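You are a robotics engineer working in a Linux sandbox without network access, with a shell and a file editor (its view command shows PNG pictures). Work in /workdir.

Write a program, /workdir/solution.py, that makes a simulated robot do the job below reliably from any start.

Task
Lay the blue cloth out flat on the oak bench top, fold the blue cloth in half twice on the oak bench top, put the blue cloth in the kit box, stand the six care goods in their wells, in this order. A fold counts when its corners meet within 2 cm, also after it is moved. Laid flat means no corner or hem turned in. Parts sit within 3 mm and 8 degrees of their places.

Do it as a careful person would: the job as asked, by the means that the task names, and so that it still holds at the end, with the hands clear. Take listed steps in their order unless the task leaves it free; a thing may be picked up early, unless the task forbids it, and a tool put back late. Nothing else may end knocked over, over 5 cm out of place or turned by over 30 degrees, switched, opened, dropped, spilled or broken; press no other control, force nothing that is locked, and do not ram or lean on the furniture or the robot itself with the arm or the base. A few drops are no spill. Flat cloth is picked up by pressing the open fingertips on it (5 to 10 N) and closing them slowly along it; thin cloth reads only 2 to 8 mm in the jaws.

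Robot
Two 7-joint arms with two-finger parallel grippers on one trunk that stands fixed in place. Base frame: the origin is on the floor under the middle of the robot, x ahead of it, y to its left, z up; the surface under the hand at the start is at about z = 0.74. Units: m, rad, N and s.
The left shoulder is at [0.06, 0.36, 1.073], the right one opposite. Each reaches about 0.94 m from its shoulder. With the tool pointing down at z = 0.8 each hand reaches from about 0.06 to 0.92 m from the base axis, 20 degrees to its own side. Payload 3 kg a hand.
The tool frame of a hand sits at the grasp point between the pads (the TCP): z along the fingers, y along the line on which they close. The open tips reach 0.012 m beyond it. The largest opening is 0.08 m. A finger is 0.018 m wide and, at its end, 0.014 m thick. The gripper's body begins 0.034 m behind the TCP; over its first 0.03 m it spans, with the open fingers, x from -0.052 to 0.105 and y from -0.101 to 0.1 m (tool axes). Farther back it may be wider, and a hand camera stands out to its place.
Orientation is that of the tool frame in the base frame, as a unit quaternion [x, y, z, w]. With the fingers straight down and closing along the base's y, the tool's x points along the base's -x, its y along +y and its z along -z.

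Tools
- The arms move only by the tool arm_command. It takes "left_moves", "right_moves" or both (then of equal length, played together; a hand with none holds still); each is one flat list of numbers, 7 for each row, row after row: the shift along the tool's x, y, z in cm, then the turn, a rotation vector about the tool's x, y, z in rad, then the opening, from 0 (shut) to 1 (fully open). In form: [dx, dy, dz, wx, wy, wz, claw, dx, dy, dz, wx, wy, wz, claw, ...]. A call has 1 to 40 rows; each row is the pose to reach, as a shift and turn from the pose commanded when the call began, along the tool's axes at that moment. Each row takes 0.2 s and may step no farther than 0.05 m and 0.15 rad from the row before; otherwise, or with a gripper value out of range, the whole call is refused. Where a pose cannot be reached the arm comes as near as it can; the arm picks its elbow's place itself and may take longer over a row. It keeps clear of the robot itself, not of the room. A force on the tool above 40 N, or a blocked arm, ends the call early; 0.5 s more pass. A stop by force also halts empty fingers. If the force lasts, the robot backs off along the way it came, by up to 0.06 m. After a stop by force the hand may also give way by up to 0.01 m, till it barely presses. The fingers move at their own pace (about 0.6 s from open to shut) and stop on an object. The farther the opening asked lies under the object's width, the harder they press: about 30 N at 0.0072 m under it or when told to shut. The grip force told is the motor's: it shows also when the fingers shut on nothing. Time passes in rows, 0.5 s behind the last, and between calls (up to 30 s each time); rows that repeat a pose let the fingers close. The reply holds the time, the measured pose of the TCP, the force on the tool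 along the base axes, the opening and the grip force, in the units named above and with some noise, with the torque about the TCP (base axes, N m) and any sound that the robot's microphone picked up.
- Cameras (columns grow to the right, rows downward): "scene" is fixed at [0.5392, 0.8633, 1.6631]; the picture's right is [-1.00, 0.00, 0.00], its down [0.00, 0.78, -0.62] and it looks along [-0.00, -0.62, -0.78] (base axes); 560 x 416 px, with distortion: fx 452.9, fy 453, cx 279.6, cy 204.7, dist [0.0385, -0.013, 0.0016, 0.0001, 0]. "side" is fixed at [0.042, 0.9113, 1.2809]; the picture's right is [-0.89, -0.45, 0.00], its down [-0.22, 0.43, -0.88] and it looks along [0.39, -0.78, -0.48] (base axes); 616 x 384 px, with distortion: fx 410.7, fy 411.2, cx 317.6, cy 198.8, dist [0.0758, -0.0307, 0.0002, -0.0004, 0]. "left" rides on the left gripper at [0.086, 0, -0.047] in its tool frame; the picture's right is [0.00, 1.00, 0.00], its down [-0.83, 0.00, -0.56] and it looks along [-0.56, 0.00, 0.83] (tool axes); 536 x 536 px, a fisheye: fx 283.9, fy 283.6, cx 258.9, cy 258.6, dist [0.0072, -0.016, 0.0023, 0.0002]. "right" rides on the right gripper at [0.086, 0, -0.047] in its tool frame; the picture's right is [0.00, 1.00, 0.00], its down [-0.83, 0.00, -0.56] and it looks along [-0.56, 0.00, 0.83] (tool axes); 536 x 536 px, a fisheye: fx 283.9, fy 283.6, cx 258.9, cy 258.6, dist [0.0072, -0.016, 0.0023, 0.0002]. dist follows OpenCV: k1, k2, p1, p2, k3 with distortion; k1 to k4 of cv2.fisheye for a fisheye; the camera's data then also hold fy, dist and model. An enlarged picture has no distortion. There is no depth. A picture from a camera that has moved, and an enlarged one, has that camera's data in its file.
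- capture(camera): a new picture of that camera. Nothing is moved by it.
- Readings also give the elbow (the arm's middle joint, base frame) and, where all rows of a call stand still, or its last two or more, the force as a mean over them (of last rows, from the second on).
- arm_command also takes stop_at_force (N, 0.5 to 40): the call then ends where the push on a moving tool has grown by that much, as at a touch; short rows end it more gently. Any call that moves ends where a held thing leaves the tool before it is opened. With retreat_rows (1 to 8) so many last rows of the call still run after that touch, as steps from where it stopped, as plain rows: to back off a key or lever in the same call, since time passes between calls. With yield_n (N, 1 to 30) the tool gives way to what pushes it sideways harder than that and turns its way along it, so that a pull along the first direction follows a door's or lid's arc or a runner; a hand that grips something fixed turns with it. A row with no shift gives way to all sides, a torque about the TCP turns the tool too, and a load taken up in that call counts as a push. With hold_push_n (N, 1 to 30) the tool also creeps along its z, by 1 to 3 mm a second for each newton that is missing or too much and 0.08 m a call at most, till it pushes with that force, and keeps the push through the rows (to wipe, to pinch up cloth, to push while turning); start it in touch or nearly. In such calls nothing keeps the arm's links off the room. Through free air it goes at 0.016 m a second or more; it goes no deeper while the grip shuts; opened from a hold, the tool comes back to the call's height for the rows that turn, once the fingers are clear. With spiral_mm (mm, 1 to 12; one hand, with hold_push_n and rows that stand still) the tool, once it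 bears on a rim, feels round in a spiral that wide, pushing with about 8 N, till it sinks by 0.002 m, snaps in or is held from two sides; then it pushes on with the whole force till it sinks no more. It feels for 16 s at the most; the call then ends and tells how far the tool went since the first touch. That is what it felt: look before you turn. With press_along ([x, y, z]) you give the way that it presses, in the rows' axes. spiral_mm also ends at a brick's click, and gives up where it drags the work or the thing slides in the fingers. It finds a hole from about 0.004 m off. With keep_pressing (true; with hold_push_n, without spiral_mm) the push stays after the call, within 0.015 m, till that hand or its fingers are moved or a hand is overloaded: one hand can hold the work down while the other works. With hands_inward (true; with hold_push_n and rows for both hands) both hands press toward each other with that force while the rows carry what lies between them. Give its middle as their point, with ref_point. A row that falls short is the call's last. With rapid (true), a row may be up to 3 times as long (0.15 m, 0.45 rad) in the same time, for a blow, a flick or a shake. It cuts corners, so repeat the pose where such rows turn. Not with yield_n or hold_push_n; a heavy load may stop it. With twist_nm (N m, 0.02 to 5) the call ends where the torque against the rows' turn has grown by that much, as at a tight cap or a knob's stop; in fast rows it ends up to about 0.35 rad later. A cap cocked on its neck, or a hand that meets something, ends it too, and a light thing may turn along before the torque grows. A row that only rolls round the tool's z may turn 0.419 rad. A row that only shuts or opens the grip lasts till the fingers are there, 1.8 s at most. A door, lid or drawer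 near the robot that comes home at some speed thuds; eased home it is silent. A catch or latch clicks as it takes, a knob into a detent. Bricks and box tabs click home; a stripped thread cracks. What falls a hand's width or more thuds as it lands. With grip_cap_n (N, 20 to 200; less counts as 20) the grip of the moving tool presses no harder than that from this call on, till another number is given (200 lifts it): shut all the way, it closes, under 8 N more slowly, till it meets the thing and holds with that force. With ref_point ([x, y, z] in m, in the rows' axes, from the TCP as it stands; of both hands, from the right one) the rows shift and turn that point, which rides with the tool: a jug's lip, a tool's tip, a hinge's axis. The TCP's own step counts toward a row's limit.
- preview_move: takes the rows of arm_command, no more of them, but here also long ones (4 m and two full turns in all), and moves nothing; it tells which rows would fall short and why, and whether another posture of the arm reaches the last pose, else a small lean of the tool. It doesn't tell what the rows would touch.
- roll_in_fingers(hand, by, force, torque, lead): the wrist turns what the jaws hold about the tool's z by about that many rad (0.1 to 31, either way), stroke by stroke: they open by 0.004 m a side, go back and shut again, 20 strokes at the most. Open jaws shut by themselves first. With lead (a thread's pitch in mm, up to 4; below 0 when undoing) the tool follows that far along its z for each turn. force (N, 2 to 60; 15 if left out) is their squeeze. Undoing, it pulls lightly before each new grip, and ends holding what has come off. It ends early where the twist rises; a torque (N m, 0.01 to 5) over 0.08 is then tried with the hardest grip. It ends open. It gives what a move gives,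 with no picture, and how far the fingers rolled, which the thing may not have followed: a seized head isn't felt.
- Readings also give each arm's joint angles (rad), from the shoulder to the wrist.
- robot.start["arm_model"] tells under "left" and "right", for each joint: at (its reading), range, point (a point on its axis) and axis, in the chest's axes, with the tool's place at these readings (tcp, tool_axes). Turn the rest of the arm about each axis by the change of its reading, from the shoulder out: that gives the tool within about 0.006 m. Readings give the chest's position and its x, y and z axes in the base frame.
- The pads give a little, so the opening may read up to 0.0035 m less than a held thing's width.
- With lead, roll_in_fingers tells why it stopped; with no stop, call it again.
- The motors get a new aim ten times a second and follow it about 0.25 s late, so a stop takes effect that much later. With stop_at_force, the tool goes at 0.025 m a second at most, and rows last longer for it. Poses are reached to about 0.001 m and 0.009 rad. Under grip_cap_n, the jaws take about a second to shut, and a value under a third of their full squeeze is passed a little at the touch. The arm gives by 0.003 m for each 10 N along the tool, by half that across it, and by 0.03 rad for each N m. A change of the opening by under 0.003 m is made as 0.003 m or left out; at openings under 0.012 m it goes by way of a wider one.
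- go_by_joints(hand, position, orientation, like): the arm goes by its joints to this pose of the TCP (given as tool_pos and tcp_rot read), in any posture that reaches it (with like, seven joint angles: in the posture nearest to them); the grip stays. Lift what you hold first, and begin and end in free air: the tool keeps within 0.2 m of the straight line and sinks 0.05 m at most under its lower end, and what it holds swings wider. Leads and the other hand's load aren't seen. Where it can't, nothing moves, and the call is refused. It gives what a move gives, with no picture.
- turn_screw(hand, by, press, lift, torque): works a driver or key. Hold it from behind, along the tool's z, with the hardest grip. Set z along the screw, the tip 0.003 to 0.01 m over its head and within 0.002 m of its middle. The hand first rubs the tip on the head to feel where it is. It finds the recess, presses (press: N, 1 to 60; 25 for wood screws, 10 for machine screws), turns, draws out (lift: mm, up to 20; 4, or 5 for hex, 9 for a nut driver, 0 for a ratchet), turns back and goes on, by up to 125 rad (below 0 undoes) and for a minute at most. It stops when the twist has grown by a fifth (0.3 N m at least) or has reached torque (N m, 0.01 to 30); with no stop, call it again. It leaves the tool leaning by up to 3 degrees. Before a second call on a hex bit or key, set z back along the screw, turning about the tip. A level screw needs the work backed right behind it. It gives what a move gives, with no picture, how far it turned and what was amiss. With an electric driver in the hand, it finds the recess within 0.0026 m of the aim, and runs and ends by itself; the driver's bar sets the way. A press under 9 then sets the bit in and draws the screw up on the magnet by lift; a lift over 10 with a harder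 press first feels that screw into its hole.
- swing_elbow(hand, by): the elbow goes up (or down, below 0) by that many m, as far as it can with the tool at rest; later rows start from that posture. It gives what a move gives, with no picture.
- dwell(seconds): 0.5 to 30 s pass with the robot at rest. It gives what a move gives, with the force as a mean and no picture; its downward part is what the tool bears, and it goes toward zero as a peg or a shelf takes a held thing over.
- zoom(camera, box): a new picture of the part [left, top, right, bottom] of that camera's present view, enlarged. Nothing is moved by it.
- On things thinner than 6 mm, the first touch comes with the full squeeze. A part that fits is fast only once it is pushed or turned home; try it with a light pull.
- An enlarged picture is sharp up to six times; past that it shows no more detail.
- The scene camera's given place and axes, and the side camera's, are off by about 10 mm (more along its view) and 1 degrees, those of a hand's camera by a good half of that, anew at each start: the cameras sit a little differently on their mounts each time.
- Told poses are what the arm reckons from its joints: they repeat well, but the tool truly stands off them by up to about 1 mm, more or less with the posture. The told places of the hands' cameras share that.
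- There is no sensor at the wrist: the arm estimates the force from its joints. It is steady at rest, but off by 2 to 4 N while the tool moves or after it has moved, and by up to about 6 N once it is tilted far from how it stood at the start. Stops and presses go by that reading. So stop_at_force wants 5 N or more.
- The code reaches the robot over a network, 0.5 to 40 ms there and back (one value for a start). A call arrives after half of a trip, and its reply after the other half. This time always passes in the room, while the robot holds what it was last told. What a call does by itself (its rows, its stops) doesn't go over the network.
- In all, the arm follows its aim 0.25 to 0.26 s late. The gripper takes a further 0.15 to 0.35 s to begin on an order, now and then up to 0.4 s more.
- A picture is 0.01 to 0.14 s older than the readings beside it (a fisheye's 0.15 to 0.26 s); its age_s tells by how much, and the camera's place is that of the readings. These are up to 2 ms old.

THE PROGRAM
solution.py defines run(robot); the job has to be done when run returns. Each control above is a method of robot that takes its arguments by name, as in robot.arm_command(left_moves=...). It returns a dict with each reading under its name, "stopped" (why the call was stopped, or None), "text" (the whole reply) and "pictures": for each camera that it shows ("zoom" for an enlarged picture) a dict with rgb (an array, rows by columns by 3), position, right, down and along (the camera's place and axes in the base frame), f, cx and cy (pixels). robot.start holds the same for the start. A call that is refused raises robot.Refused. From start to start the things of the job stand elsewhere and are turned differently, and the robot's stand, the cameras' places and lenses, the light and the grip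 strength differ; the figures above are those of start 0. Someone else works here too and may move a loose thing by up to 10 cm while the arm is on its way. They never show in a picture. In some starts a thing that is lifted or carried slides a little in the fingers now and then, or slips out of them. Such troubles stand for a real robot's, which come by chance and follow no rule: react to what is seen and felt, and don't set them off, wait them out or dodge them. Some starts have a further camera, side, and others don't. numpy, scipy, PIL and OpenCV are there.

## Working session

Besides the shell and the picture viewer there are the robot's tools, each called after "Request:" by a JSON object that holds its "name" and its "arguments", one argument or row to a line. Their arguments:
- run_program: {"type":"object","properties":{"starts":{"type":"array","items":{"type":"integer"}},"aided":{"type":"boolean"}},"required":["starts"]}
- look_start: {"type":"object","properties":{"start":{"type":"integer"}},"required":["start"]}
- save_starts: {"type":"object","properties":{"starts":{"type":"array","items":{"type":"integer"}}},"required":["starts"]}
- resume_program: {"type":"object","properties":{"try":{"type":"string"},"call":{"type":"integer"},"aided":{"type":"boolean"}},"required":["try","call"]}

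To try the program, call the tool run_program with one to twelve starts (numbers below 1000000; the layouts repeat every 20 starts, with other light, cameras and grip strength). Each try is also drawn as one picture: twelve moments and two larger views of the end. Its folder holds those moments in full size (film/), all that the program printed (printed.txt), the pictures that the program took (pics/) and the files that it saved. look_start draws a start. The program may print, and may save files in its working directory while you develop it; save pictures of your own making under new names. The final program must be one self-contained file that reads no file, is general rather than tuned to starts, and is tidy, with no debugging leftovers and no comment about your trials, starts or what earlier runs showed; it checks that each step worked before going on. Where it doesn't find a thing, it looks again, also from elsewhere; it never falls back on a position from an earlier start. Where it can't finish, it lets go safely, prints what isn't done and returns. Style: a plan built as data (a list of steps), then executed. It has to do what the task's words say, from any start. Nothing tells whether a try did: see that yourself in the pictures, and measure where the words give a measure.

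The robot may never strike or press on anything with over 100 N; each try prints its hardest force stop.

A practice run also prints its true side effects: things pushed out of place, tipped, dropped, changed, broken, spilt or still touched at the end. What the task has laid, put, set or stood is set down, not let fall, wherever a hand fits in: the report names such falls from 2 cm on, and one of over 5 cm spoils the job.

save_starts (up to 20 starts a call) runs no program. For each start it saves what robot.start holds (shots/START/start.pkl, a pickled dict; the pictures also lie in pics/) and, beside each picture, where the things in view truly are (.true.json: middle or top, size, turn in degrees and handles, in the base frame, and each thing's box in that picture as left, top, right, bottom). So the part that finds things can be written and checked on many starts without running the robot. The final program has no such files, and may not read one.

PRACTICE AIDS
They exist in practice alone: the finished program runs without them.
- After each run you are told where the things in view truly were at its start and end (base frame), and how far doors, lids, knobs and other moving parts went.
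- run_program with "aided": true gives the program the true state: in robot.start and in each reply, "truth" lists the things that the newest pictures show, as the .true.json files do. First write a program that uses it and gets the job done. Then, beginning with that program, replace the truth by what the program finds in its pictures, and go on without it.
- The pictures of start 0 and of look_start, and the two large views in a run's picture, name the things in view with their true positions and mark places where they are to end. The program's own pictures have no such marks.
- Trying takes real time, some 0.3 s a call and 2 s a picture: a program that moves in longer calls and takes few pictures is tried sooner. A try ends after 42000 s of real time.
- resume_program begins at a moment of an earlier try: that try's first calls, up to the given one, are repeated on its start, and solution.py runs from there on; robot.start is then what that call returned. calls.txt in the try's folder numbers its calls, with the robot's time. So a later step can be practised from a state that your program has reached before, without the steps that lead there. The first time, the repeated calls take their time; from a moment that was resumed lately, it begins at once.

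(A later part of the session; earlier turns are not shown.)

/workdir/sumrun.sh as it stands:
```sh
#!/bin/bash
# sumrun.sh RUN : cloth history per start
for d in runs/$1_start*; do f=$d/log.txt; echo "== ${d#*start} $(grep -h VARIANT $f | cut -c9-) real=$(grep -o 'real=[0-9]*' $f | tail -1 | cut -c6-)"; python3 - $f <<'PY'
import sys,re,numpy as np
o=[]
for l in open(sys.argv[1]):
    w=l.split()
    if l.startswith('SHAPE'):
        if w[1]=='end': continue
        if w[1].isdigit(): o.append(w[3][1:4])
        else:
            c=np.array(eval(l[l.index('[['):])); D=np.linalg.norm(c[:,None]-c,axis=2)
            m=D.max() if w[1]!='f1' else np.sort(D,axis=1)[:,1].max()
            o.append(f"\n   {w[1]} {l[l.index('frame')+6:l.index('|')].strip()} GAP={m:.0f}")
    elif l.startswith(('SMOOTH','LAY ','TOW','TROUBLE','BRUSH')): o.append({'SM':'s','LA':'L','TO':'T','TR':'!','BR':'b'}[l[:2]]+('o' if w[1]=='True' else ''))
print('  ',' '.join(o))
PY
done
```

```bash
cd /workdir && cat src/d_shape.py src/h_plan.py dev/cyc.py dev/hooks.py dev/res.py dev/full.py; ./sumrun.sh 060
```

```text
# ---------------------------------------------------------------- the cloth's outline

CLOTH_SIDE = 0.285
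BLUNT = 0.0095                  # a corner that falls this short is turned in
STEP = 0.002                    # between the points of an outline

# inward: heading of the bisector; squareness: near 1 for a right angle with straight legs
Vertex = namedtuple("Vertex", "index xy inward angle squareness")
# xy: where two hems would meet; short: how far before that the cloth ends
Tip = namedtuple("Tip", "xy outward short")


def cross(a, b):
    return a[..., 0] * b[..., 1] - a[..., 1] * b[..., 0]


class Shape:
    """The outline of the cloth from above, counter-clockwise."""

    def __init__(self, outline):
        ring = np.vstack([outline, outline[:1]])
        run = np.r_[0, np.cumsum(norm(np.diff(ring, axis=0)))]
        points = np.array([np.interp(np.arange(0, run[-1], STEP), run, column) for column in ring.T]).T
        area = cross(points, np.roll(points, -1, 0)).sum() / 2
        self.points, self.area = points[::int(np.sign(area))], abs(area)
        self.share = self.area / CLOTH_SIDE ** 2
        moments = cv2.moments(np.float32(self.points))
        self.middle = np.array([moments["m10"], moments["m01"]]) / moments["m00"]
        self.frame = frame = cv2.boxPoints(cv2.minAreaRect(np.float32(self.points * 1000))) / 1000
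        self.centre = frame.mean(0)
        self.sides = sorted((frame[1] - frame[0], frame[2] - frame[1]), key=norm)
        self.missing = norm(frame[:, None] - self.points).min(1).max()      # of the worst corner of the frame
        self.vertices = self.find_vertices()
        self.corners = [max(self.vertices, key=lambda v: v.xy @ (corner - self.centre), default=None) for corner in frame]

    def stretch(self, first, last):
        return self.points[np.arange(first, last + 1) % len(self.points)]

    def find_vertices(self, leg=14):
        ahead, behind = (np.roll(self.points, k, 0) - self.points for k in (-leg, leg))
        angle = np.arctan2(cross(ahead, behind), (ahead * behind).sum(1)) % (2 * np.pi)
        sharpest = np.min([np.roll(angle, k) for k in range(-leg, leg + 1)], axis=0)
        vertices = []
        for i in np.flatnonzero((angle == sharpest) & (angle < 2.4)):
            legs = [self.stretch(i + 2, i + 25), self.stretch(i - 25, i - 2)[::-1]]
            opening = (heading(legs[1][-1] - legs[1][0]) - heading(legs[0][-1] - legs[0][0])) % (2 * np.pi)
            squareness = np.exp(-((opening - np.pi / 2) / 0.35) ** 2 - (max(map(bulge, legs)) / 0.005) ** 2)
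            vertices.append(Vertex(i, self.points[i], heading(ahead[i]) + angle[i] / 2, angle[i], squareness))
        return vertices

    def bulge_between(self, a, b):
        """How far the outline strays from the straight line between two vertices, on the nearer way round."""
        i, j = sorted((a.index, b.index))
        return min(bulge(self.stretch(i, j)), bulge(self.stretch(j, i + len(self.points))))

    def spans(self, apart):
        """The lengths between corners that are so many apart: 1 for the hems, 2 for the diagonals."""
        places = np.array([corner.xy for corner in self.corners])
        return norm(places - np.roll(places, -apart, 0))

    def lies_open(self):
        """Whether it all but fills a rectangle of about its own size."""
        short, long = norm(np.array(self.sides))
        return (self.share > 0.72 and self.area > 0.86 * short * long and long < CLOTH_SIDE + 0.035
                and len(self.vertices) >= 4 and self.missing < 0.06)

    def is_nearly_square(self):
        return self.lies_open() and self.share > 0.86 and self.spans(1).min() > 0.17

    def tip_at(self, corner):
        """Extends the two hems near a corner of the frame until they meet."""
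        outward = unit(heading(corner - self.centre))
        away = norm(self.points - corner)
        near = self.points[np.abs(away - max(0.075, 0.04 + 1.45 * away.min())) < 0.03]
        hems = [near[side * cross(near - corner, outward) > 0] for side in (1, -1)]
        (p, u), (q, v) = ((hem.mean(0), np.linalg.svd(hem - hem.mean(0))[2][0]) for hem in hems)
        meet = p + u * cross(q - p, v) / cross(u, v)
        return Tip(meet, outward, float(((meet - self.points) @ outward).min()))

    def tips(self):
        return [self.tip_at(corner) for corner in self.frame]

    def flaps(self):
        """The tips at which a cloth that lies open is turned in."""
        return [tip for tip in self.tips() if tip.short > BLUNT] if self.lies_open() else []

    def middle_lines(self):
        """The middle of the four corners, and the two lines that join the middles of opposite hems."""
        places = np.array([corner.xy for corner in self.corners])
        middles = (places + np.roll(places, -1, 0)) / 2
        return places.mean(0), middles[:2] - middles[2:]

    def is_flat(self, slack=0.011):
        """Whether all four tips show, and no hem or diagonal is short by more than this."""
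        return (self.is_nearly_square() and self.share > 0.93 and max(tip.short for tip in self.tips()) < BLUNT
                and max(corner.angle for corner in self.corners) < 2.0 and self.spans(1).min() > CLOTH_SIDE - slack
                and self.spans(2).min() > np.sqrt(2) * (CLOTH_SIDE - slack))

    def is_oblong(self, short, long, within):
        """Whether it fills a rectangle of this size out to its corners."""
        size = norm(np.array(self.sides))
        return bool(len(self.vertices) >= 4 and np.abs(size - [short, long]).max() < within
                    and self.missing < within + 0.004 and self.area > (size[0] - within) * (size[1] - within))


def bulge(points):
    chord = points[-1] - points[0]
    return np.abs(cross(points - points[0], chord)).max() / max(norm(chord), 1e-6)


def leg_towards(vertex, other):
    """The heading of that leg of a vertex which points more towards the other vertex."""
    return vertex.inward + vertex.angle / 2 * np.sign(wrap(heading(other.xy - vertex.xy) - vertex.inward))


def pair_merit(shape, a, b):
    """How likely two vertices are the ends of one hem."""
    length = norm(a.xy - b.xy)
    hem = np.exp(-(shape.bulge_between(a, b) / 0.025) ** 2 - ((length - CLOTH_SIDE + 0.005) / 0.03) ** 2)
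    pointed = sum(min(2.4 - vertex.angle, 0.8) for vertex in (a, b))
    in_line = sum(np.exp(-(wrap(leg_towards(v, w) - heading(w.xy - v.xy)) / 0.35) ** 2) for v, w in ((a, b), (b, a)))
    return a.squareness + b.squareness + 2 * hem + 0.5 * pointed + 0.4 * in_line + 2 * (1 - abs(length / CLOTH_SIDE - 1))


# ---------------------------------------------------------------- the plan

# undo: how to let go after a failure; back: how many steps earlier to begin again; vital: later steps depend on it
Step = namedtuple("Step", "name action undo tries back vital", defaults=(3, 0, True))


def make_plan(arms):
    room = Room(arms)
    goods, cloth = Goods(arms, room), Cloth(arms, room)
    spreader, folder = Spreader(cloth), Folder(cloth)
    return [
        Step("look over the bench", room.survey, arms.part_hands),
        *[Step(f"get the {good.name} out of the cloth's way", partial(goods.clear_away, good), goods.let_go,
               tries=5, vital=False) for good in GOODS],
        Step("lay the cloth out flat", spreader.spread, cloth.let_go, tries=2),
        Step("fold the cloth in half", folder.fold_first, cloth.let_go, tries=6, back=1),
        Step("fold the cloth in half again", folder.fold_second, cloth.let_go, tries=6, back=2),
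        Step("put the cloth in the kit box", folder.stow, cloth.let_go, tries=5, back=3),
        *[Step(f"stand the {good.name} in its well", partial(goods.stand_in_well, good), goods.let_go,
               tries=5, vital=False) for good in GOODS],
        Step("have every good in its well", goods.check_all, goods.let_go, tries=4, back=len(GOODS), vital=False),
        Step("have the cloth still folded in the box", partial(folder.check_stowed, 0.015), arms.part_hands,
             tries=2, vital=False),
    ]


def execute(plan):
    """Takes the steps in their order, repeating those that fail. Returns the names of those not done."""
    failures, done, index = Counter(), set(), 0
    while index < len(plan):
        step = plan[index]
        try:
            step.action()
            done.add(index)
            index += 1
        except Trouble as trouble:
            print(f"could not {step.name}: {trouble}")
            with suppress(Trouble):
                step.undo()
            failures[index] += 1
            done -= set(range(index - step.back, index + 1)) if step.vital else {index}
            if failures[index] < step.tries:
                index -= step.back
            elif step.vital:
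                break
            else:
                failures[index] = 0
                index += 1
    return [step.name for index, step in enumerate(plan) if index not in done]


def run(robot):
    arms = Arms(robot)
    left_undone = execute(make_plan(arms))
    with suppress(Trouble):
        arms.travel({hand: parked(hand) for hand in HANDS})
    print("not done: " + "; ".join(left_undone) if left_undone else "the job is done")
def corners(): return np.array(_TR['blue cloth']['own_corners'])
def I(v): return np.int32(np.round(np.array(v)*1000)).tolist()
TRIALS=[dict(rows=4),dict(rows=13),dict(rows=4,force=30),dict(rows=7,off=-.035),dict(rows=7,force=10),dict(rows=7,off=.035)]
FINALS=[dict(rows=13),dict(rows=7,off=.035),dict(rows=4),dict(rows=7,off=-.03)]
_E=[0]
def fold_second(self):
    C,a,L=self.cloth,self.arms,'left'; e=_E[0]+V['k']; _E[0]+=1
    centre,lines=C.shape.middle_lines(); ridge=wrap(heading(min(lines,key=norm)),0,np.pi); u,t=unit(ridge),unit(ridge+np.pi/2)
    c0=corners(); o=np.argsort(c0[:,:2]@t); (Lb,Ub),(Lt,Ut)=[sorted(x,key=lambda i:c0[i,2]) for x in(o[:2],o[2:])]; o=[Ub,Lb,Lt,Ut]; sg=np.array([-1,-1,1,1])
    log('G start idx',*o,'len',I(sg*((c0[o,:2]-centre)@t)),'lat',I((c0[o,:2]-centre)@u),'z',I(c0[o,2]-.74),'top',_TR['blue cloth']['top_z'])
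    def stage(tag):
        TAG[0]='g-'+tag; a.look(L); d=corners()[o]-c0[o]
        log('G',tag,'in',I(-sg*(d[:,:2]@t)),'lat',I(d[:,:2]@u),'z',I(corners()[o,2]-.74),'top',_TR['blue cloth']['top_z'],'gap',a.gap(L),'tq',a.readings['left_ft_torque'],'F',a.force(L))
    def push(g,first):
        poses=C.pinch_one(L,centre+g.get('off',0)*u,ridge,FULL_GAP); p=poses[L]; F=g.get('force',20); log('G variant',g,np.array(p))
        if first: C.come_down(poses); stage('a')
        else: a.go({L:[shifted(a.pose(L),(0,0),.02),shifted(p,(0,0),.02),p]},step=.012)
        a.move({L:[p]},rest=5,hold_push_n=F)
        a.move({L:[p._replace(z=a.pose(L).z,gap=x) for x in np.linspace(p.gap,.028,g['rows'])]},lead=2,rest=4,hold_push_n=F); stage('b'); return poses,p,F
    def close(poses): C.lift(poses,.016,step=.006,rest=1); stage('up'); a.set_gap(poses,0.); stage('c')
    def undo(poses,p,F):
        a.move({L:[p._replace(z=a.pose(L).z,gap=x) for x in np.linspace(a.pose(L).gap,p.gap,4)]},lead=2,rest=4,hold_push_n=F); C.lift(poses,.008,step=.001); stage('undone')
    for n in range(2):
        poses,p,F=push(TRIALS[(2*e+n)%6],n==0)
        if n and V['k']%3==0:
            close(poses); a.set_gap(poses,.026); a.go({L:[p._replace(gap=.026)]},step=.006); a.move({L:[p._replace(gap=.026)]},rest=5,hold_push_n=F)
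        undo(poses,p,F)
    g=FINALS[e%4]; poses,p,F=push(g,False); close(poses); C.check_hold(poses)
    way=TO_THE_RIGHT; end=np.array([self.room.bay[0]+g.get('off',0),max(self.room.bay[1]+BAY_SIDE/2+.08,0.)]); start=end-way*.29; turn=-ridge
    def rel(tag,hung):
        c=corners()[o]; d=c-c[1]; log('G',tag,'len',I(-d[:,2] if hung else d[:,1]),'lat',I(d[:,0]),'y',I(c[:,1]-a.pose(L).y),'z',I(c[:,2]-.74),'GAP',int(1000*norm(c[:,None]-c).max()))
    a.go(C.carry(poses,[(xy_of(p),.17,0),(start,.17,turn)]),step=.025,rest=2); TAG[0]='g-hang'; a.look(L); rel('hang',True)
    a.go(C.carry(poses,[(start,.16,turn),(end-.13*way,.105,turn),(end-.015*way,.03,turn),(end,.021,turn)]),step=.025)
    a.set_gap(poses,.02); C.rise(poses); TAG[0]='see-f2'; s=C.see(end-.06*way); _K[0]-=1; rel('laid',False); report('f2',s)
    tip=max(s.frame,key=lambda xy:xy.sum())
    with suppress(Trouble):
        TAG[0]='g-top'; a.look_from(L,{'right':C.aside('right'),L:view_pose(L,tip,0.,.14,.3)})
        TAG[0]='g-side'; yaw=wrap(-2.36,middle_yaw(L,tip)); a.look_from(L,{L:pitched(tip-.01*unit(yaw),.785,yaw,.1)})
    raise Trouble('again')
Folder.fold_second=fold_second
def run(robot):
    V.update(variant()); a=Arms(robot); plan=make_plan(a); plan=traced(plan[:10]); plan=[s._replace(tries=30) if i>6 else s for i,s in enumerate(plan)]
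    try: log('UNDONE',execute(plan))
    except Late: log('LATE')
    a.travel({h:parked(h) for h in HANDS}); a.call('capture',camera='scene'); report('end')

# ================= development hooks
import time as _time, pickle as _pickle
_T0=_time.time(); _N=[0,0]; _ARMS=[None]; TAG=['']
_print=print
def log(*a):
    with open('log.txt','a') as f, np.printoptions(precision=4,suppress=True,linewidth=200): _print(*a,file=f)
def truth(name):
    for t in _ARMS[0].readings.get('truth') or []:
        if t['name']==name: return t
_TR={}
_call=Arms.call
def _logged(self,control,**kw):
    _ARMS[0]=self
    try: r=_call(self,control,**kw)
    except Trouble as e:
        log('REFUSED',control,e); raise
    _N[0]+=1
    for t in r.get('truth') or []: _TR[t['name']]=t
    if control in('capture','zoom'):
        _N[1]+=1; cam=kw['camera']; c=truth('blue cloth')
        _pickle.dump({'pic':r['pictures'][cam if control=='capture' else 'zoom'],'cloth':c,'mount':self.mount.get(cam),'truth':r.get('truth'),'st':{k:v for k,v in self.readings.items() if k not in('pictures','text','truth')}},open(f'snap{_N[1]:03d}_{TAG[0]}_{cam}.pkl','wb'))
        log(f'#{_N[0]} snap{_N[1]} {cam} {TAG[0]}',(c.get('own_corners'),c.get('lies_open'),c.get('top_z')) if c else '')
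    else:
        hs=[h for h in HANDS if h+'_moves' in kw or kw.get('hand')==h]
        n=max([len(kw.get(h+'_moves',[]))//7 for h in HANDS])
        msg=f"#{_N[0]} {control if control!='arm_command' else ''} n={n} {({k:v for k,v in kw.items() if 'moves' not in k and k not in('like','position','orientation','press_along')}) or ''} real={_time.time()-_T0:.0f} clk={r.get('clock')}"
        if control=='preview_move': msg+=' '+r['text']
        else:
            for h in hs: msg+=f" {h[0].upper()}={np.round(self.pose(h)[:6],4).tolist()} F={r.get(h+'_force')} o={r.get(h+'_opening')} g={r.get(h+'_gripper_force')} e={r.get(h+'_elbow')[1]} q3={r.get(h+'_joint angles')[2]}"
            if r.get('stopped'): msg+=' STOP '+str(r['stopped'])[:200]
            extra=[l for l in r['text'].split('\n') if any(w in l for w in('short','reach','sound','heard','limit','left the')) and not r.get('stopped')]
            if extra: msg+='\nTEXT '+' | '.join(extra)[:400]
        log(msg)
    return r
Arms.call=_logged
_STARTS={(0.6581,0.2306):0,(0.4804,0.0669):1,(0.483,0.0473):2,(0.5956,0.2632):3,(0.676,0.1743):4,(0.5148,0.1834):5,(0.4802,0.0689):6,(0.5914,0.1984):7,(0.4807,0.2654):8,(0.5423,0.1109):9,(0.6035,0.1539):10,(0.6719,0.0375):11,(0.5235,0.2892):12,(0.5981,0.2269):13,(0.5152,0.0684):14,(0.603,0.1384):15,(0.4085,-0.0387):16,(0.4698,0.2728):17,(0.6165,0.19):18,(0.4077,0.0501):19}
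def start_id(robot):
    p=np.array(robot.start['left_tool_pos'][:2]); return min(_STARTS.items(),key=lambda kv:np.linalg.norm(p-kv[0]))[1]
def thing(robot,name):
    return [t for t in robot.start['truth'] if t['name']==name][0]

def report(tag,s=None):
    t=_TR['blue cloth']; c=np.array(t['own_corners'])
    log('SHAPE',tag,*(('area',round(s.area/CLOTH_SIDE**2,3),'frame',np.int32(norm(np.array(s.sides))*1000),'miss',int(s.missing*1000),*((np.int32(s.spans(1)*1000),np.int32(s.spans(2)[:2]*1000)) if s.is_nearly_square() else ())) if s else ()),'| open',t['lies_open'],'top',t['top_z'],np.int32([1000*norm(c[i]-c[j]) for i,j in((0,1),(1,2),(2,3),(3,0),(0,2),(1,3))]),np.int32(np.round((c-c.mean(0))[:,:2]*1000)).tolist())
def rebuild(robot,base,gaps=None):
    import glob,re
    a=Arms(robot); room=Room(a); d=f'/workdir/runs/{base}'
    for h in HANDS: a.mount[h]=_pickle.load(open(sorted(glob.glob(f'{d}/snap*see*_{h}.pkl'))[-1],'rb'))['mount']
    l=[l for l in open(d+'/log.txt') if l.startswith('edges')][0]; v=np.array(list(map(float,re.findall(r'-?\d+\.\d*',l))))
    room.edges,room.bay,room.work=v[:4],v[4:6],v[6:8]; a.walls=(v[1]+.005,v[2]-.005)
    room.wells={g:room.bay+[0,-.145] for g in GOODS}
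    for f in sorted(glob.glob(f'{d}/snap*.pkl')):
        for t in _pickle.load(open(f,'rb'))['truth'] or []: _TR[t['name']]=t
    room.goods={g:np.array(_TR[g.name]['centre'][:2]) for g in GOODS}
    C=Cloth(a,room); C.shape=True
    a.asked_gap={h:a.gap(h) if a.gap(h)>.01 else 0.0 for h in HANDS}
    return a,room,C
def variant():
    import fcntl
    with open('/workdir/queue.txt','r+') as f:
        fcntl.flock(f,fcntl.LOCK_EX); L=f.read().strip().split('\n'); f.seek(0); f.truncate(); f.write('\n'.join(L[1:]))
    log('VARIANT',L[0]); return eval('dict('+L[0]+')')
import sys as _sys
V={}
def minutes(): return (_time.time()-_T0)/60
def safely(fn,*a,**k):
    try: fn(*a,**k)
    except Late: raise
    except Exception as e: log('HOOKERR',repr(e))
def after(owner,name,fn):
    f=getattr(owner,name) if owner else globals()[name]
    def g(*a,**k):
        r=f(*a,**k); safely(fn,r,*a,**k); return r
    setattr(owner,name,g) if owner else globals().__setitem__(name,g)
def before(owner,name,fn):
    f=getattr(owner,name)
    def g(*a,**k): safely(fn,*a,**k); return f(*a,**k)
    setattr(owner,name,g)
def found(good,p):
    t=_TR.get(good.name)
    if t: log('found',good.name,'stands' if stands(p) else 'lies','fit',round(p.fit,2),'err',np.round((middle_of_good(good,p)-t['centre'])*1000,1),'tilt',t.get('tilt'),round(np.degrees(np.arccos(p.axis[2]))),'yaw',t.get('yaw'),round(np.degrees(heading(p.axis))))
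_K=[0]; _ACT=['']
def _seen(s,*a,**k):
    who=_sys._getframe(3).f_code.co_name; up=_sys._getframe(4).f_code.co_name
    tag={'fold_first':'f1','check_stowed':'box','lay_pack':'f2' if up=='fold_second' else 'turn'}.get(who)
    if not tag: tag=_K[0]; _K[0]+=1
    if 'blue cloth' in _TR: report(tag,s)
after(Cloth,'see',_seen)
after(Room,'survey',lambda r,s:log('edges',s.edges,'bay',s.bay,'work',s.work))
after(None,'locate',lambda r,v,g,*a:found(g,r))
after(None,'fit_slide',lambda r,v,g,f:log('slide',round((r.foot-f)[2]*1000),'fit',round(r.fit,2)))
after(Room,'follow_box',lambda r,*a,**k:log('follow',r))
after(None,'fit_level',lambda r,s,p:_sys._getframe(3).f_code.co_name=='hover_over' and found(s[0].good,r))
before(Goods,'grip',lambda s,pl,p,h:log('pick',h.good.name,np.array(p[:6]),h[1:]))
before(Goods,'release',lambda s:log('release',np.array(s.arms.pose('right')[:3])))
before(Cloth,'check_hold',lambda s,hs:log('hold',{h:s.arms.gap(h) for h in hs}))
before(Spreader,'brush',lambda s,t:_ACT.__setitem__(0,f'BRUSH {round(t.short*1000)} {s.times_brushed(t)}'))
before(Spreader,'smooth',lambda s,sh:_ACT.__setitem__(0,'SMOOTH '+str([round(t.short*1000) for t in sh.tips()])))
before(Spreader,'tow',lambda s,sh,aloft:_ACT.__setitem__(0,f'TOW {aloft}'))
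before(Spreader,'stretch_and_lay',lambda s,sh,p,o:_ACT.__setitem__(0,f'LAY {o} {s.stalls}'))
def _down(s,poses): log(_ACT[0] or 'DOWN',[np.array(p[:4]) for p in (poses or {}).values()]); _ACT[0]=''
before(Cloth,'come_down',_down)
def print(*a): _print(*a); log('TROUBLE' if a[0].startswith('while') else 'FAILED' if a[0].startswith('could') else 'RESULT',*a)
class Late(Exception): pass
def _late(*a):
    if minutes()>V.get('limit',85): raise Late
before(Spreader,'rehang',_late); before(Spreader,'smooth',_late); before(Spreader,'brush',_late)
def traced(plan):
    def act(step):
        log('STEP',step.name,'call',_N[0]); TAG[0]='see_'+'-'.join(step.name.split()[:3:2]+step.name.split()[-1:]); step.action()
    return [s._replace(action=partial(act,s)) for s in plan]
def topple(a,room,G,C,seed):
    R='right'; rng=np.random.default_rng(seed)
    s=C.see(); poses=C.pinch_one('left',s.middle,0.,.05,(0,.5,-.5,1,-1)); C.pinch(poses); a.go(C.carry(poses,[(s.middle,.2,0),(room.work+[0,.38],.1,0),(room.work+[0,.38],.04,0)])); a.set_gap(['left'],.05)
    for k,g in enumerate(GOODS):
        TAG[0]='top'
        try:
            G.pick(g,G.find(g)); p=a.pose(R); xy=xy_of(p)+(room.wells[g]-xy_of(p))*rng.uniform(.2,1.1); xy[0]=max(xy[0],room.edges[0]+.15)
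            a.reach(within_reach(R,pitched(xy,.85,p.yaw,.5,0.))); a.set_gap([R],.07); a.call('dwell',seconds=2); a.look(R); log('LYING',_TR[g.name])
        except Trouble as e: log('TOPPLE',e)
def run(robot):
    V.update(variant()); a=Arms(robot); plan=make_plan(a); room=plan[0].action.__self__; G=plan[-2].action.__self__; C=plan[7].action.__self__.cloth; plan=traced(plan)
    try:
        if V.get('topple'): execute(plan[:1]); topple(a,room,G,C,V['topple']); log('UNDONE',execute(plan[-8:-1]))
        elif V.get('quick'): execute(plan[:1]); C.see(); log('UNDONE',execute(plan[-3:-2]))
        else: log('UNDONE',execute(plan))
    except Late: log('LATE')
    a.travel({h:parked(h) for h in HANDS}); a.call('capture',camera='scene')
    for g in GOODS: t=_TR[g.name]; log('END',g.name,t['centre'],t.get('tilt'),np.round((t['centre'][:2]-room.wells[g])*1000))
    report('end')
== 60 k=1,limit=55 real=3400
   .24 T .21 L .34 L ! .35 L .34 L .34 L .51 L .74 L .84 L .88 s .92 s .94 s .95 
   f1 [143 285] miss 6 GAP=21 .26 
   f2 [150 157] miss 14 GAP=38 .26
== 61 k=9,limit=55 real=3597
   .25 L .41 L .49 L .77 L .84 L .92 b .94 s .87 s .93 s .88 s .94 L .92 s .93 s .99 
   f1 [146 292] miss 6 GAP=6 .50 L .5 L .92 b .93 s .99 
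   f1 [145 294] miss 5 GAP=22 .50
== 62 k=10,limit=55 real=3354
   .24 L .65 L .74 L .90 b .90 b .94 s .95 s .98 
   f1 [144 290] miss 5 GAP=8 .49 L .33 L .78 b .88 b .91 b .87 b .93 L .86 b .87 b .88 b .86 b .85 Lo .80 L .94 b .96 s .91 b .91
== 63 k=4,limit=55 real=3355
   .23 T .24 L .70 L .94 b .94 b .86 L .92 b .93 b .93 Lo ! .91 b .92 b .91 L .95 b .95 b .85 b .90 b .87 Lo .72 L .92 b .93 L .85 b .86 b .86 b .91 s .92 s .93 L .86 b .87 b .87 b .87
== 64 k=7,limit=55 real=3339
   .29 L .39 L .38 L .4 L .64 L .81 L .76 L ! .77 L ! .76 L .95 s .93 b .93 b .87 s .92 s .95 L ! .91 b .93 b .86 s .88 Lo .79 L ! .73
== 65 k=8,limit=55 real=3425
   .30 T .25 L .47 L ! .44 L .44 L .39 L .37 To .34 L .35 L .67 L ! .65 L ! .68 L .86 L .79 L .77 L .71
== 66 k=6,limit=55 real=3690
   .23 L .54 L .43 L .42 L .75 L .90 b .93 s .91 s .95 
   f1 [145 291] miss 7 GAP=7 .50 L .50 L .44 L .78 L .97 s .99 
   f1 [144 295] miss 6 GAP=7 .25 
   f2 [145 151] miss 6 GAP=21 .25
== 68 k=11,limit=55 real=3431
   .29 T .24 L .56 L ! .57 L ! .57 L .79 L .96 s .95 b .94 b .94 s .97 s .99 s .99 L .00 s .00 s .00 
   f1 [146 294] miss 9 GAP=5 .25 
   f2 [145 147] miss 5 GAP=8 .26 L .28 T .25
== 69 k=3,limit=55 real=3517
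   .29 L .41 L .84 b .84 L .94 b .94 b .93 s .96 
   f1 [144 294] miss 7 GAP=11 .50 L .51 L ! .48 L ! .49 L .46 To .22 L .20 L .41 L .42 L .46
== 70 k=2,limit=55 real=3340
   .28 L .39 L .51 L .83 b .84 L ! .85 T .37 L .52 L .83 b .86 b .86 b .88 s .80 L .88 b .88 b .87 s .82 L .85 b .86 L .77 L .82 b .83 b .78 L .8
== 72 k=0,limit=55 real=3503
   .31 T .29 L .41 L .39 L ! .39 L .77 L .71 L .64 L .85 b .85 b .81 L .75 b .75 b .75 L ! .70 L .67 To .35 L .33 L .32
== 77 k=5,limit=55 real=3439
   .26 T .32 L .55 L ! .56 L .93 b .94 s .97 
   f1 [143 291] miss 6 GAP=23 .25 
   f2 [147 149] miss 6 GAP=24 .25 L .3 L .27 L .25 L .30 L .34 L .49
```

```bash
cd /workdir && for s in 60 61 62 66 68 69 77; do echo "=== $s"; grep -h '^G \|^FAILED' runs/060_start$s/log.txt | cut -c1-230; done
```

```text
=== 60
G start idx 2 1 3 0 len [141, 128, 142, 144] lat [69, 52, 67, 64] z [1, 0, 1, 1] top 0.755
G variant {'rows': 4, 'force': 30} [ 0.5233  0.0828  0.758  -0.0013  0.     -0.      0.08  ]
G a in [0, 0, 0, 0] lat [0, 0, 0, 0] z [1, 0, 1, 1] top 0.755 gap 0.0797 tq [-0.02, 0.18, -0.07] F [0.5 0.5 0. ]
G b in [24, 24, 25, 25] lat [2, 1, 0, 1] z [1, 0, 1, 1] top 0.77 gap 0.0278 tq [0.21, 0.13, 0.0] F [ 0.1 -0.8  3.1]
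G undone in [-2, -2, 4, 4] lat [4, 4, 4, 5] z [1, 0, 1, 1] top 0.754 gap 0.0797 tq [0.11, 0.0, 0.18] F [ 1.9 -1.1 11.9]
G variant {'rows': 7, 'off': -0.035} [ 0.4883  0.0829  0.758  -0.0013  0.     -0.      0.08  ]
G b in [12, 13, 22, 22] lat [-6, -5, -3, -1] z [1, 0, 2, 1] top 0.769 gap 0.0282 tq [-0.09, 0.09, 0.11] F [-0.6  0.  19.7]
G undone in [-1, -1, 6, 6] lat [4, 4, 5, 7] z [1, 0, 2, 1] top 0.754 gap 0.0796 tq [-0.06, -0.01, 0.19] F [ 0.6 -0.8  3. ]
G variant {'rows': 7, 'off': 0.035} [ 0.5583  0.0828  0.758  -0.0013  0.     -0.      0.08  ]
G b in [27, 25, 34, 34] lat [9, 8, 8, 11] z [1, 0, 2, 1] top 0.768 gap 0.0273 tq [-0.02, -0.09, 0.04] F [ 0.5  0.3 20. ]
G up in [28, 26, 33, 32] lat [8, 7, 7, 10] z [1, 0, 2, 1] top 0.771 gap 0.0279 tq [0.22, -0.06, -0.02] F [-0.4 -0.1 -0.3]
G c in [31, 28, 42, 43] lat [10, 9, 15, 18] z [1, 0, 2, 1] top 0.777 gap 0.0038 tq [0.25, -0.11, 0.02] F [-0.8  0.6  3.1]
G hang len [1, 0, -8, -11] lat [29, 0, 26, 41] y [10, 21, 28, 14] z [48, 49, 57, 60] GAP 43
G laid len [-4, 0, -9, -14] lat [21, 0, 28, 35] y [105, 109, 100, 95] z [1, 12, 1, 1] GAP 39
FAILED could not fold the cloth in half again: again
=== 61
G start idx 2 1 0 3 len [145, 144, 140, 141] lat [69, 66, 62, 68] z [3, 1, 1, 9] top 0.754
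G variant {'rows': 4} [ 0.5452  0.0814  0.758  -0.005   0.     -0.      0.08  ]
G a in [0, 0, 0, 0] lat [0, 0, 0, 0] z [3, 1, 1, 9] top 0.754 gap 0.0796 tq [-0.2, -0.21, 0.14] F [-1.6  1.   2.2]
G b in [25, 25, 25, 26] lat [1, 2, -1, -1] z [2, 1, 1, 7] top 0.771 gap 0.0265 tq [0.12, 0.11, -0.08] F [-0.9  0.8 19.5]
G undone in [1, 1, 1, 1] lat [0, 0, 1, 0] z [3, 1, 1, 9] top 0.754 gap 0.08 tq [-0.14, -0.02, 0.01] F [0.3 0.3 5.4]
FAILED could not fold the cloth in half again: the left hand cannot reach the cloth
G start idx 2 1 0 3 len [144, 129, 141, 140] lat [67, 51, 63, 67] z [6, 0, 3, 11] top 0.754
G variant {'rows': 4, 'force': 30} [ 0.5454  0.0807  0.758  -0.0103  0.     -0.      0.08  ]
G a in [0, 0, 0, 0] lat [0, 0, 0, 0] z [6, 0, 3, 11] top 0.754 gap 0.08 tq [-0.16, 0.02, 0.1] F [-1.3  0.5  0.4]
G b in [9, 9, 9, 9] lat [2, 1, -2, -1] z [7, 1, 3, 10] top 0.762 gap 0.0597 tq [-0.19, 0.0, 0.01] F [-1.4  0.5  1.3]
G undone in [0, 0, 3, 2] lat [4, 3, 1, 2] z [5, 0, 3, 10] top 0.753 gap 0.0796 tq [0.25, 0.12, -0.01] F [ 2.1 -3.3 13.5]
G variant {'rows': 7, 'off': -0.035} [ 0.5104  0.0811  0.758  -0.0103  0.     -0.      0.08  ]
G b in [19, 19, 25, 24] lat [-2, -2, -5, -6] z [6, 1, 4, 11] top 0.771 gap 0.0273 tq [-0.15, 0.03, 0.12] F [-0.9  1.5 19.7]
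G up in [21, 21, 25, 24] lat [-2, -2, -5, -5] z [6, 0, 3, 11] top 0.771 gap 0.0277 tq [-0.15, -0.11, 0.04] F [-1.4  1.   0. ]
G c in [24, 24, 25, 24] lat [-7, -6, -4, -5] z [6, 1, 3, 11] top 0.772 gap 0.0027 tq [-0.16, -0.1, 0.03] F [-1.3  1.   0.1]
G undone in [2, 1, 2, 2] lat [-2, -2, 2, 2] z [5, 0, 4, 11] top 0.753 gap 0.08 tq [-0.12, 0.15, 0.04] F [0.2 0.3 2.6]
FAILED could not fold the cloth in half again: the left hand cannot reach the cloth
=== 62
G start idx 3 2 1 0 len [143, 145, 142, 143] lat [72, 67, 64, 72] z [2, 2, 1, 2] top 0.755
G variant {'rows': 4, 'force': 30} [ 0.5211  0.081   0.758  -0.005   0.     -0.      0.08  ]
G a in [0, 0, 0, 0] lat [0, 0, 0, 0] z [2, 2, 1, 2] top 0.755 gap 0.0801 tq [0.02, 0.08, -0.13] F [ 0.  -0.4  0.4]
G b in [25, 23, 26, 26] lat [0, 0, 2, 1] z [2, 1, 1, 1] top 0.774 gap 0.029 tq [0.1, 0.17, -0.08] F [ 1.   1.3 30.4]
G undone in [2, 1, 2, 1] lat [-1, -2, 1, -1] z [2, 2, 1, 2] top 0.755 gap 0.0794 tq [-0.12, 0.03, -0.07] F [ 3.4 -0.9 12.3]
G variant {'rows': 7, 'off': -0.035} [ 0.4861  0.0812  0.758  -0.005   0.     -0.      0.08  ]
G b in [15, 13, 21, 19] lat [-11, -11, -5, -7] z [2, 2, 1, 1] top 0.76 gap 0.0283 tq [-0.06, 0.1, -0.14] F [-2.6  0.5 22.3]
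G undone in [2, -1, 6, 5] lat [-3, -3, 6, 4] z [2, 2, 1, 1] top 0.754 gap 0.0801 tq [0.13, -0.02, -0.04] F [ 0.6 -2.4  3.9]
FAILED could not fold the cloth in half again: the left hand cannot reach the cloth
=== 66
G start idx 1 2 0 3 len [139, 146, 143, 138] lat [68, 69, 66, 70] z [1, 1, 1, 4] top 0.757
G variant {'rows': 4} [ 0.5219  0.0813  0.758  -0.0106  0.     -0.      0.08  ]
G a in [0, 0, 0, 0] lat [0, 0, 0, 0] z [1, 1, 1, 4] top 0.757 gap 0.0799 tq [0.23, -0.13, 0.08] F [-0.3 -1.3  1.4]
G b in [22, 23, 27, 27] lat [-1, -1, 1, 2] z [1, 1, 1, 3] top 0.77 gap 0.0264 tq [0.15, 0.01, 0.18] F [-0.6  1.1 20.5]
G undone in [1, 2, 1, 1] lat [1, 1, 1, 1] z [1, 1, 1, 3] top 0.753 gap 0.0799 tq [0.35, -0.27, 0.06] F [-0.4 -1.4  4.5]
FAILED could not fold the cloth in half again: the left hand cannot reach the cloth
G start idx 2 1 0 3 len [142, 143, 143, 141] lat [68, 67, 63, 70] z [8, 1, 1, 3] top 0.753
G variant {'rows': 4, 'force': 30} [ 0.5224  0.0812  0.758  -0.0157  0.     -0.      0.08  ]
G a in [0, 0, 0, 0] lat [0, 0, 0, 0] z [8, 1, 1, 3] top 0.753 gap 0.0799 tq [0.37, 0.07, 0.06] F [ 1.6 -2.9  0.3]
G b in [18, 19, 14, 15] lat [2, 3, 0, -1] z [7, 1, 1, 3] top 0.768 gap 0.0436 tq [0.27, -0.01, 0.01] F [-1.5 -2.3  2.9]
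G undone in [0, 1, 1, 1] lat [4, 4, 4, 2] z [8, 1, 1, 3] top 0.752 gap 0.0792 tq [0.13, -0.14, 0.01] F [ 1.8 -2.5 12.4]
G variant {'rows': 7, 'off': -0.035} [ 0.4874  0.0818  0.758  -0.0157  0.     -0.      0.08  ]
G b in [14, 15, 20, 20] lat [-6, -5, -4, -7] z [7, 1, 1, 3] top 0.769 gap 0.0267 tq [0.31, 0.25, 0.04] F [ 0.8 -1.1 20.4]
G up in [16, 17, 20, 21] lat [-6, -5, -4, -6] z [7, 1, 1, 3] top 0.77 gap 0.029 tq [0.01, -0.09, -0.05] F [-1.4  0.3  0.4]
G c in [21, 21, 20, 21] lat [-9, -8, -2, -4] z [7, 1, 1, 3] top 0.775 gap 0.0033 tq [0.02, -0.09, -0.06] F [-1.4  0.1  0.4]
G undone in [1, 1, 1, 0] lat [-2, 0, 6, 1] z [7, 1, 1, 4] top 0.751 gap 0.0799 tq [0.37, -0.1, 0.01] F [ 0.4 -1.9  3.4]
G variant {'rows': 7, 'off': -0.03} [ 0.4924  0.0817  0.758  -0.0157  0.     -0.      0.08  ]
G b in [22, 22, 22, 21] lat [-7, -5, 0, -5] z [7, 1, 1, 3] top 0.769 gap 0.0264 tq [0.4, -0.12, 0.08] F [-0.5  0.7 20.4]
G up in [24, 24, 22, 22] lat [-7, -5, 0, -5] z [7, 1, 1, 3] top 0.77 gap 0.0287 tq [-0.13, -0.21, -0.05] F [-2.2  1.1  0. ]
G c in [25, 24, 22, 22] lat [-7, -5, 0, -5] z [7, 1, 1, 3] top 0.775 gap 0.0033 tq [-0.12, -0.19, -0.05] F [-2.1  1.  -0.1]
G hang len [-10, 0, 3, -2] lat [-6, 0, 4, 3] y [-26, -7, 15, 16] z [30, 20, 17, 22] GAP 44
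G laid len [-14, 0, 5, 1] lat [5, 0, -3, -2] y [-407, -393, -388, -392] z [1, 3, 3, 7] GAP 20
FAILED could not fold the cloth in half again: again
=== 68
FAILED could not get the teal wash bottle out of the cloth's way: stopped on the way: stopped in row 21 (right hand): the held thing left the tool; the commanded pose is now the measured one
G start idx 2 1 3 0 len [139, 142, 140, 144] lat [73, 69, 68, 65] z [9, 1, 1, 1] top 0.753
G variant {'rows': 7, 'force': 10} [ 0.5197  0.1717  0.758  -0.0041  0.     -0.      0.08  ]
G a in [0, 0, 0, 0] lat [0, 0, 0, 0] z [9, 1, 1, 1] top 0.753 gap 0.0798 tq [-0.08, -0.07, 0.1] F [0.  0.6 1. ]
G b in [26, 25, 26, 27] lat [-2, -2, 0, 0] z [11, 1, 1, 1] top 0.778 gap 0.0273 tq [0.18, -0.16, 0.11] F [-1.  -1.5  8. ]
G undone in [0, 0, 2, 3] lat [-1, 0, 1, 1] z [10, 1, 1, 1] top 0.753 gap 0.08 tq [0.08, -0.13, 0.02] F [-0.7 -0.7  0.8]
G variant {'rows': 7, 'off': 0.035} [ 0.5547  0.1715  0.758  -0.0041  0.     -0.      0.08  ]
G b in [25, 26, 28, 28] lat [2, 3, 1, 2] z [10, 1, 1, 1] top 0.782 gap 0.0284 tq [0.03, -0.29, 0.07] F [-1.1 -1.4 20. ]
G undone in [0, 1, 2, 3] lat [-3, -2, -1, 0] z [11, 1, 1, 1] top 0.751 gap 0.08 tq [0.02, -0.17, 0.13] F [ 0.6 -1.4  5. ]
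G variant {'rows': 7, 'off': -0.03} [ 0.4897  0.1718  0.758  -0.0041  0.     -0.      0.08  ]
G b in [21, 22, 22, 22] lat [-6, -5, -7, -5] z [11, 1, 2, 2] top 0.772 gap 0.0273 tq [0.21, -0.25, -0.05] F [ 0.2 -1.6 14.3]
G up in [22, 22, 22, 22] lat [-6, -5, -6, -5] z [11, 1, 2, 2] top 0.771 gap 0.0278 tq [0.06, -0.14, 0.0] F [-1.7 -0.8  0.9]
G c in [22, 23, 22, 22] lat [-6, -5, -6, -5] z [11, 1, 2, 2] top 0.773 gap 0.0034 tq [0.07, -0.13, 0.0] F [-1.6 -1.1  1. ]
G hang len [-6, 0, -11, 0] lat [19, 0, 2, -8] y [-4, 5, 32, 18] z [21, 15, 26, 15] GAP 40
G laid len [-2, 0, -3, 1] lat [-1, 0, -7, -1] y [-432, -430, -433, -429] z [1, 7, 7, 7] GAP 8
FAILED could not fold the cloth in half again: again
=== 69
G start idx 2 1 0 3 len [142, 149, 138, 142] lat [70, 61, 74, 72] z [4, 1, 1, 1] top 0.752
G variant {'rows': 4} [0.5212 0.0817 0.758  0.0092 0.     0.     0.08  ]
G a in [0, 0, 0, 0] lat [0, 0, 0, 0] z [4, 1, 1, 1] top 0.752 gap 0.0796 tq [0.14, -0.09, 0.14] F [-0.7 -0.5 -0.2]
G b in [20, 19, 24, 24] lat [-6, -6, -1, -1] z [3, 1, 1, 1] top 0.771 gap 0.0258 tq [-0.21, -0.4, -0.02] F [-2.6  1.4  3.4]
G undone in [-2, -3, 4, 3] lat [-1, 1, 4, 4] z [4, 1, 1, 1] top 0.751 gap 0.0797 tq [-0.01, -0.17, 0.09] F [-0.3 -0.6  6.3]
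FAILED could not fold the cloth in half again: the left hand cannot reach the cloth
=== 77
G start idx 2 3 1 0 len [140, 143, 127, 140] lat [68, 73, 50, 69] z [1, 1, 0, 7] top 0.754
G variant {'rows': 7, 'force': 10} [ 0.5225  0.1682  0.758  -0.0101  0.     -0.      0.08  ]
G a in [0, 0, 0, 0] lat [0, 0, 0, 0] z [1, 1, 0, 7] top 0.754 gap 0.0797 tq [-0.39, 0.16, -0.06] F [1.  1.9 2. ]
G b in [27, 27, 25, 25] lat [3, 3, -1, -1] z [1, 1, 0, 8] top 0.771 gap 0.0281 tq [-0.04, -0.06, 0.05] F [-0.6  0.1  8.8]
G undone in [1, 1, 2, 3] lat [1, 0, 1, 1] z [1, 1, 1, 8] top 0.753 gap 0.0799 tq [-0.25, -0.05, -0.07] F [-1.1  1.8  0.8]
G variant {'rows': 7, 'off': 0.035} [ 0.5575  0.1679  0.758  -0.0101  0.     -0.      0.08  ]
G b in [27, 27, 30, 33] lat [4, 4, 7, 8] z [2, 2, 0, 8] top 0.77 gap 0.0281 tq [-0.27, -0.21, -0.13] F [ 1.   0.5 19.6]
G undone in [3, 4, 1, 2] lat [1, -1, 0, 0] z [1, 1, 1, 9] top 0.754 gap 0.0797 tq [-0.09, 0.18, -0.17] F [ 2.5 -1.3  2.8]
G variant {'rows': 7, 'off': 0.035} [ 0.5575  0.1679  0.758  -0.0101  0.     -0.      0.08  ]
G b in [29, 30, 29, 32] lat [4, 2, 6, 7] z [3, 2, 0, 8] top 0.77 gap 0.0278 tq [-0.36, 0.17, -0.11] F [-0.4  2.7 20.4]
G up in [30, 30, 28, 31] lat [3, 2, 5, 5] z [2, 2, 1, 9] top 0.771 gap 0.0284 tq [-0.22, 0.23, -0.1] F [ 1.   1.  -1.1]
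G c in [31, 32, 29, 32] lat [3, 2, 5, 6] z [2, 2, 0, 8] top 0.771 gap 0.0032 tq [-0.21, 0.2, -0.1] F [ 1.  1. -1.]
G hang len [-4, 0, -15, -9] lat [2, 0, -21, 1] y [1, 1, 1, 31] z [42, 38, 53, 47] GAP 37
G laid len [3, 0, -8, 1] lat [-4, 0, -21, 1] y [125, 122, 114, 123] z [1, 1, 3, 11] GAP 25
FAILED could not fold the cloth in half again: again
```

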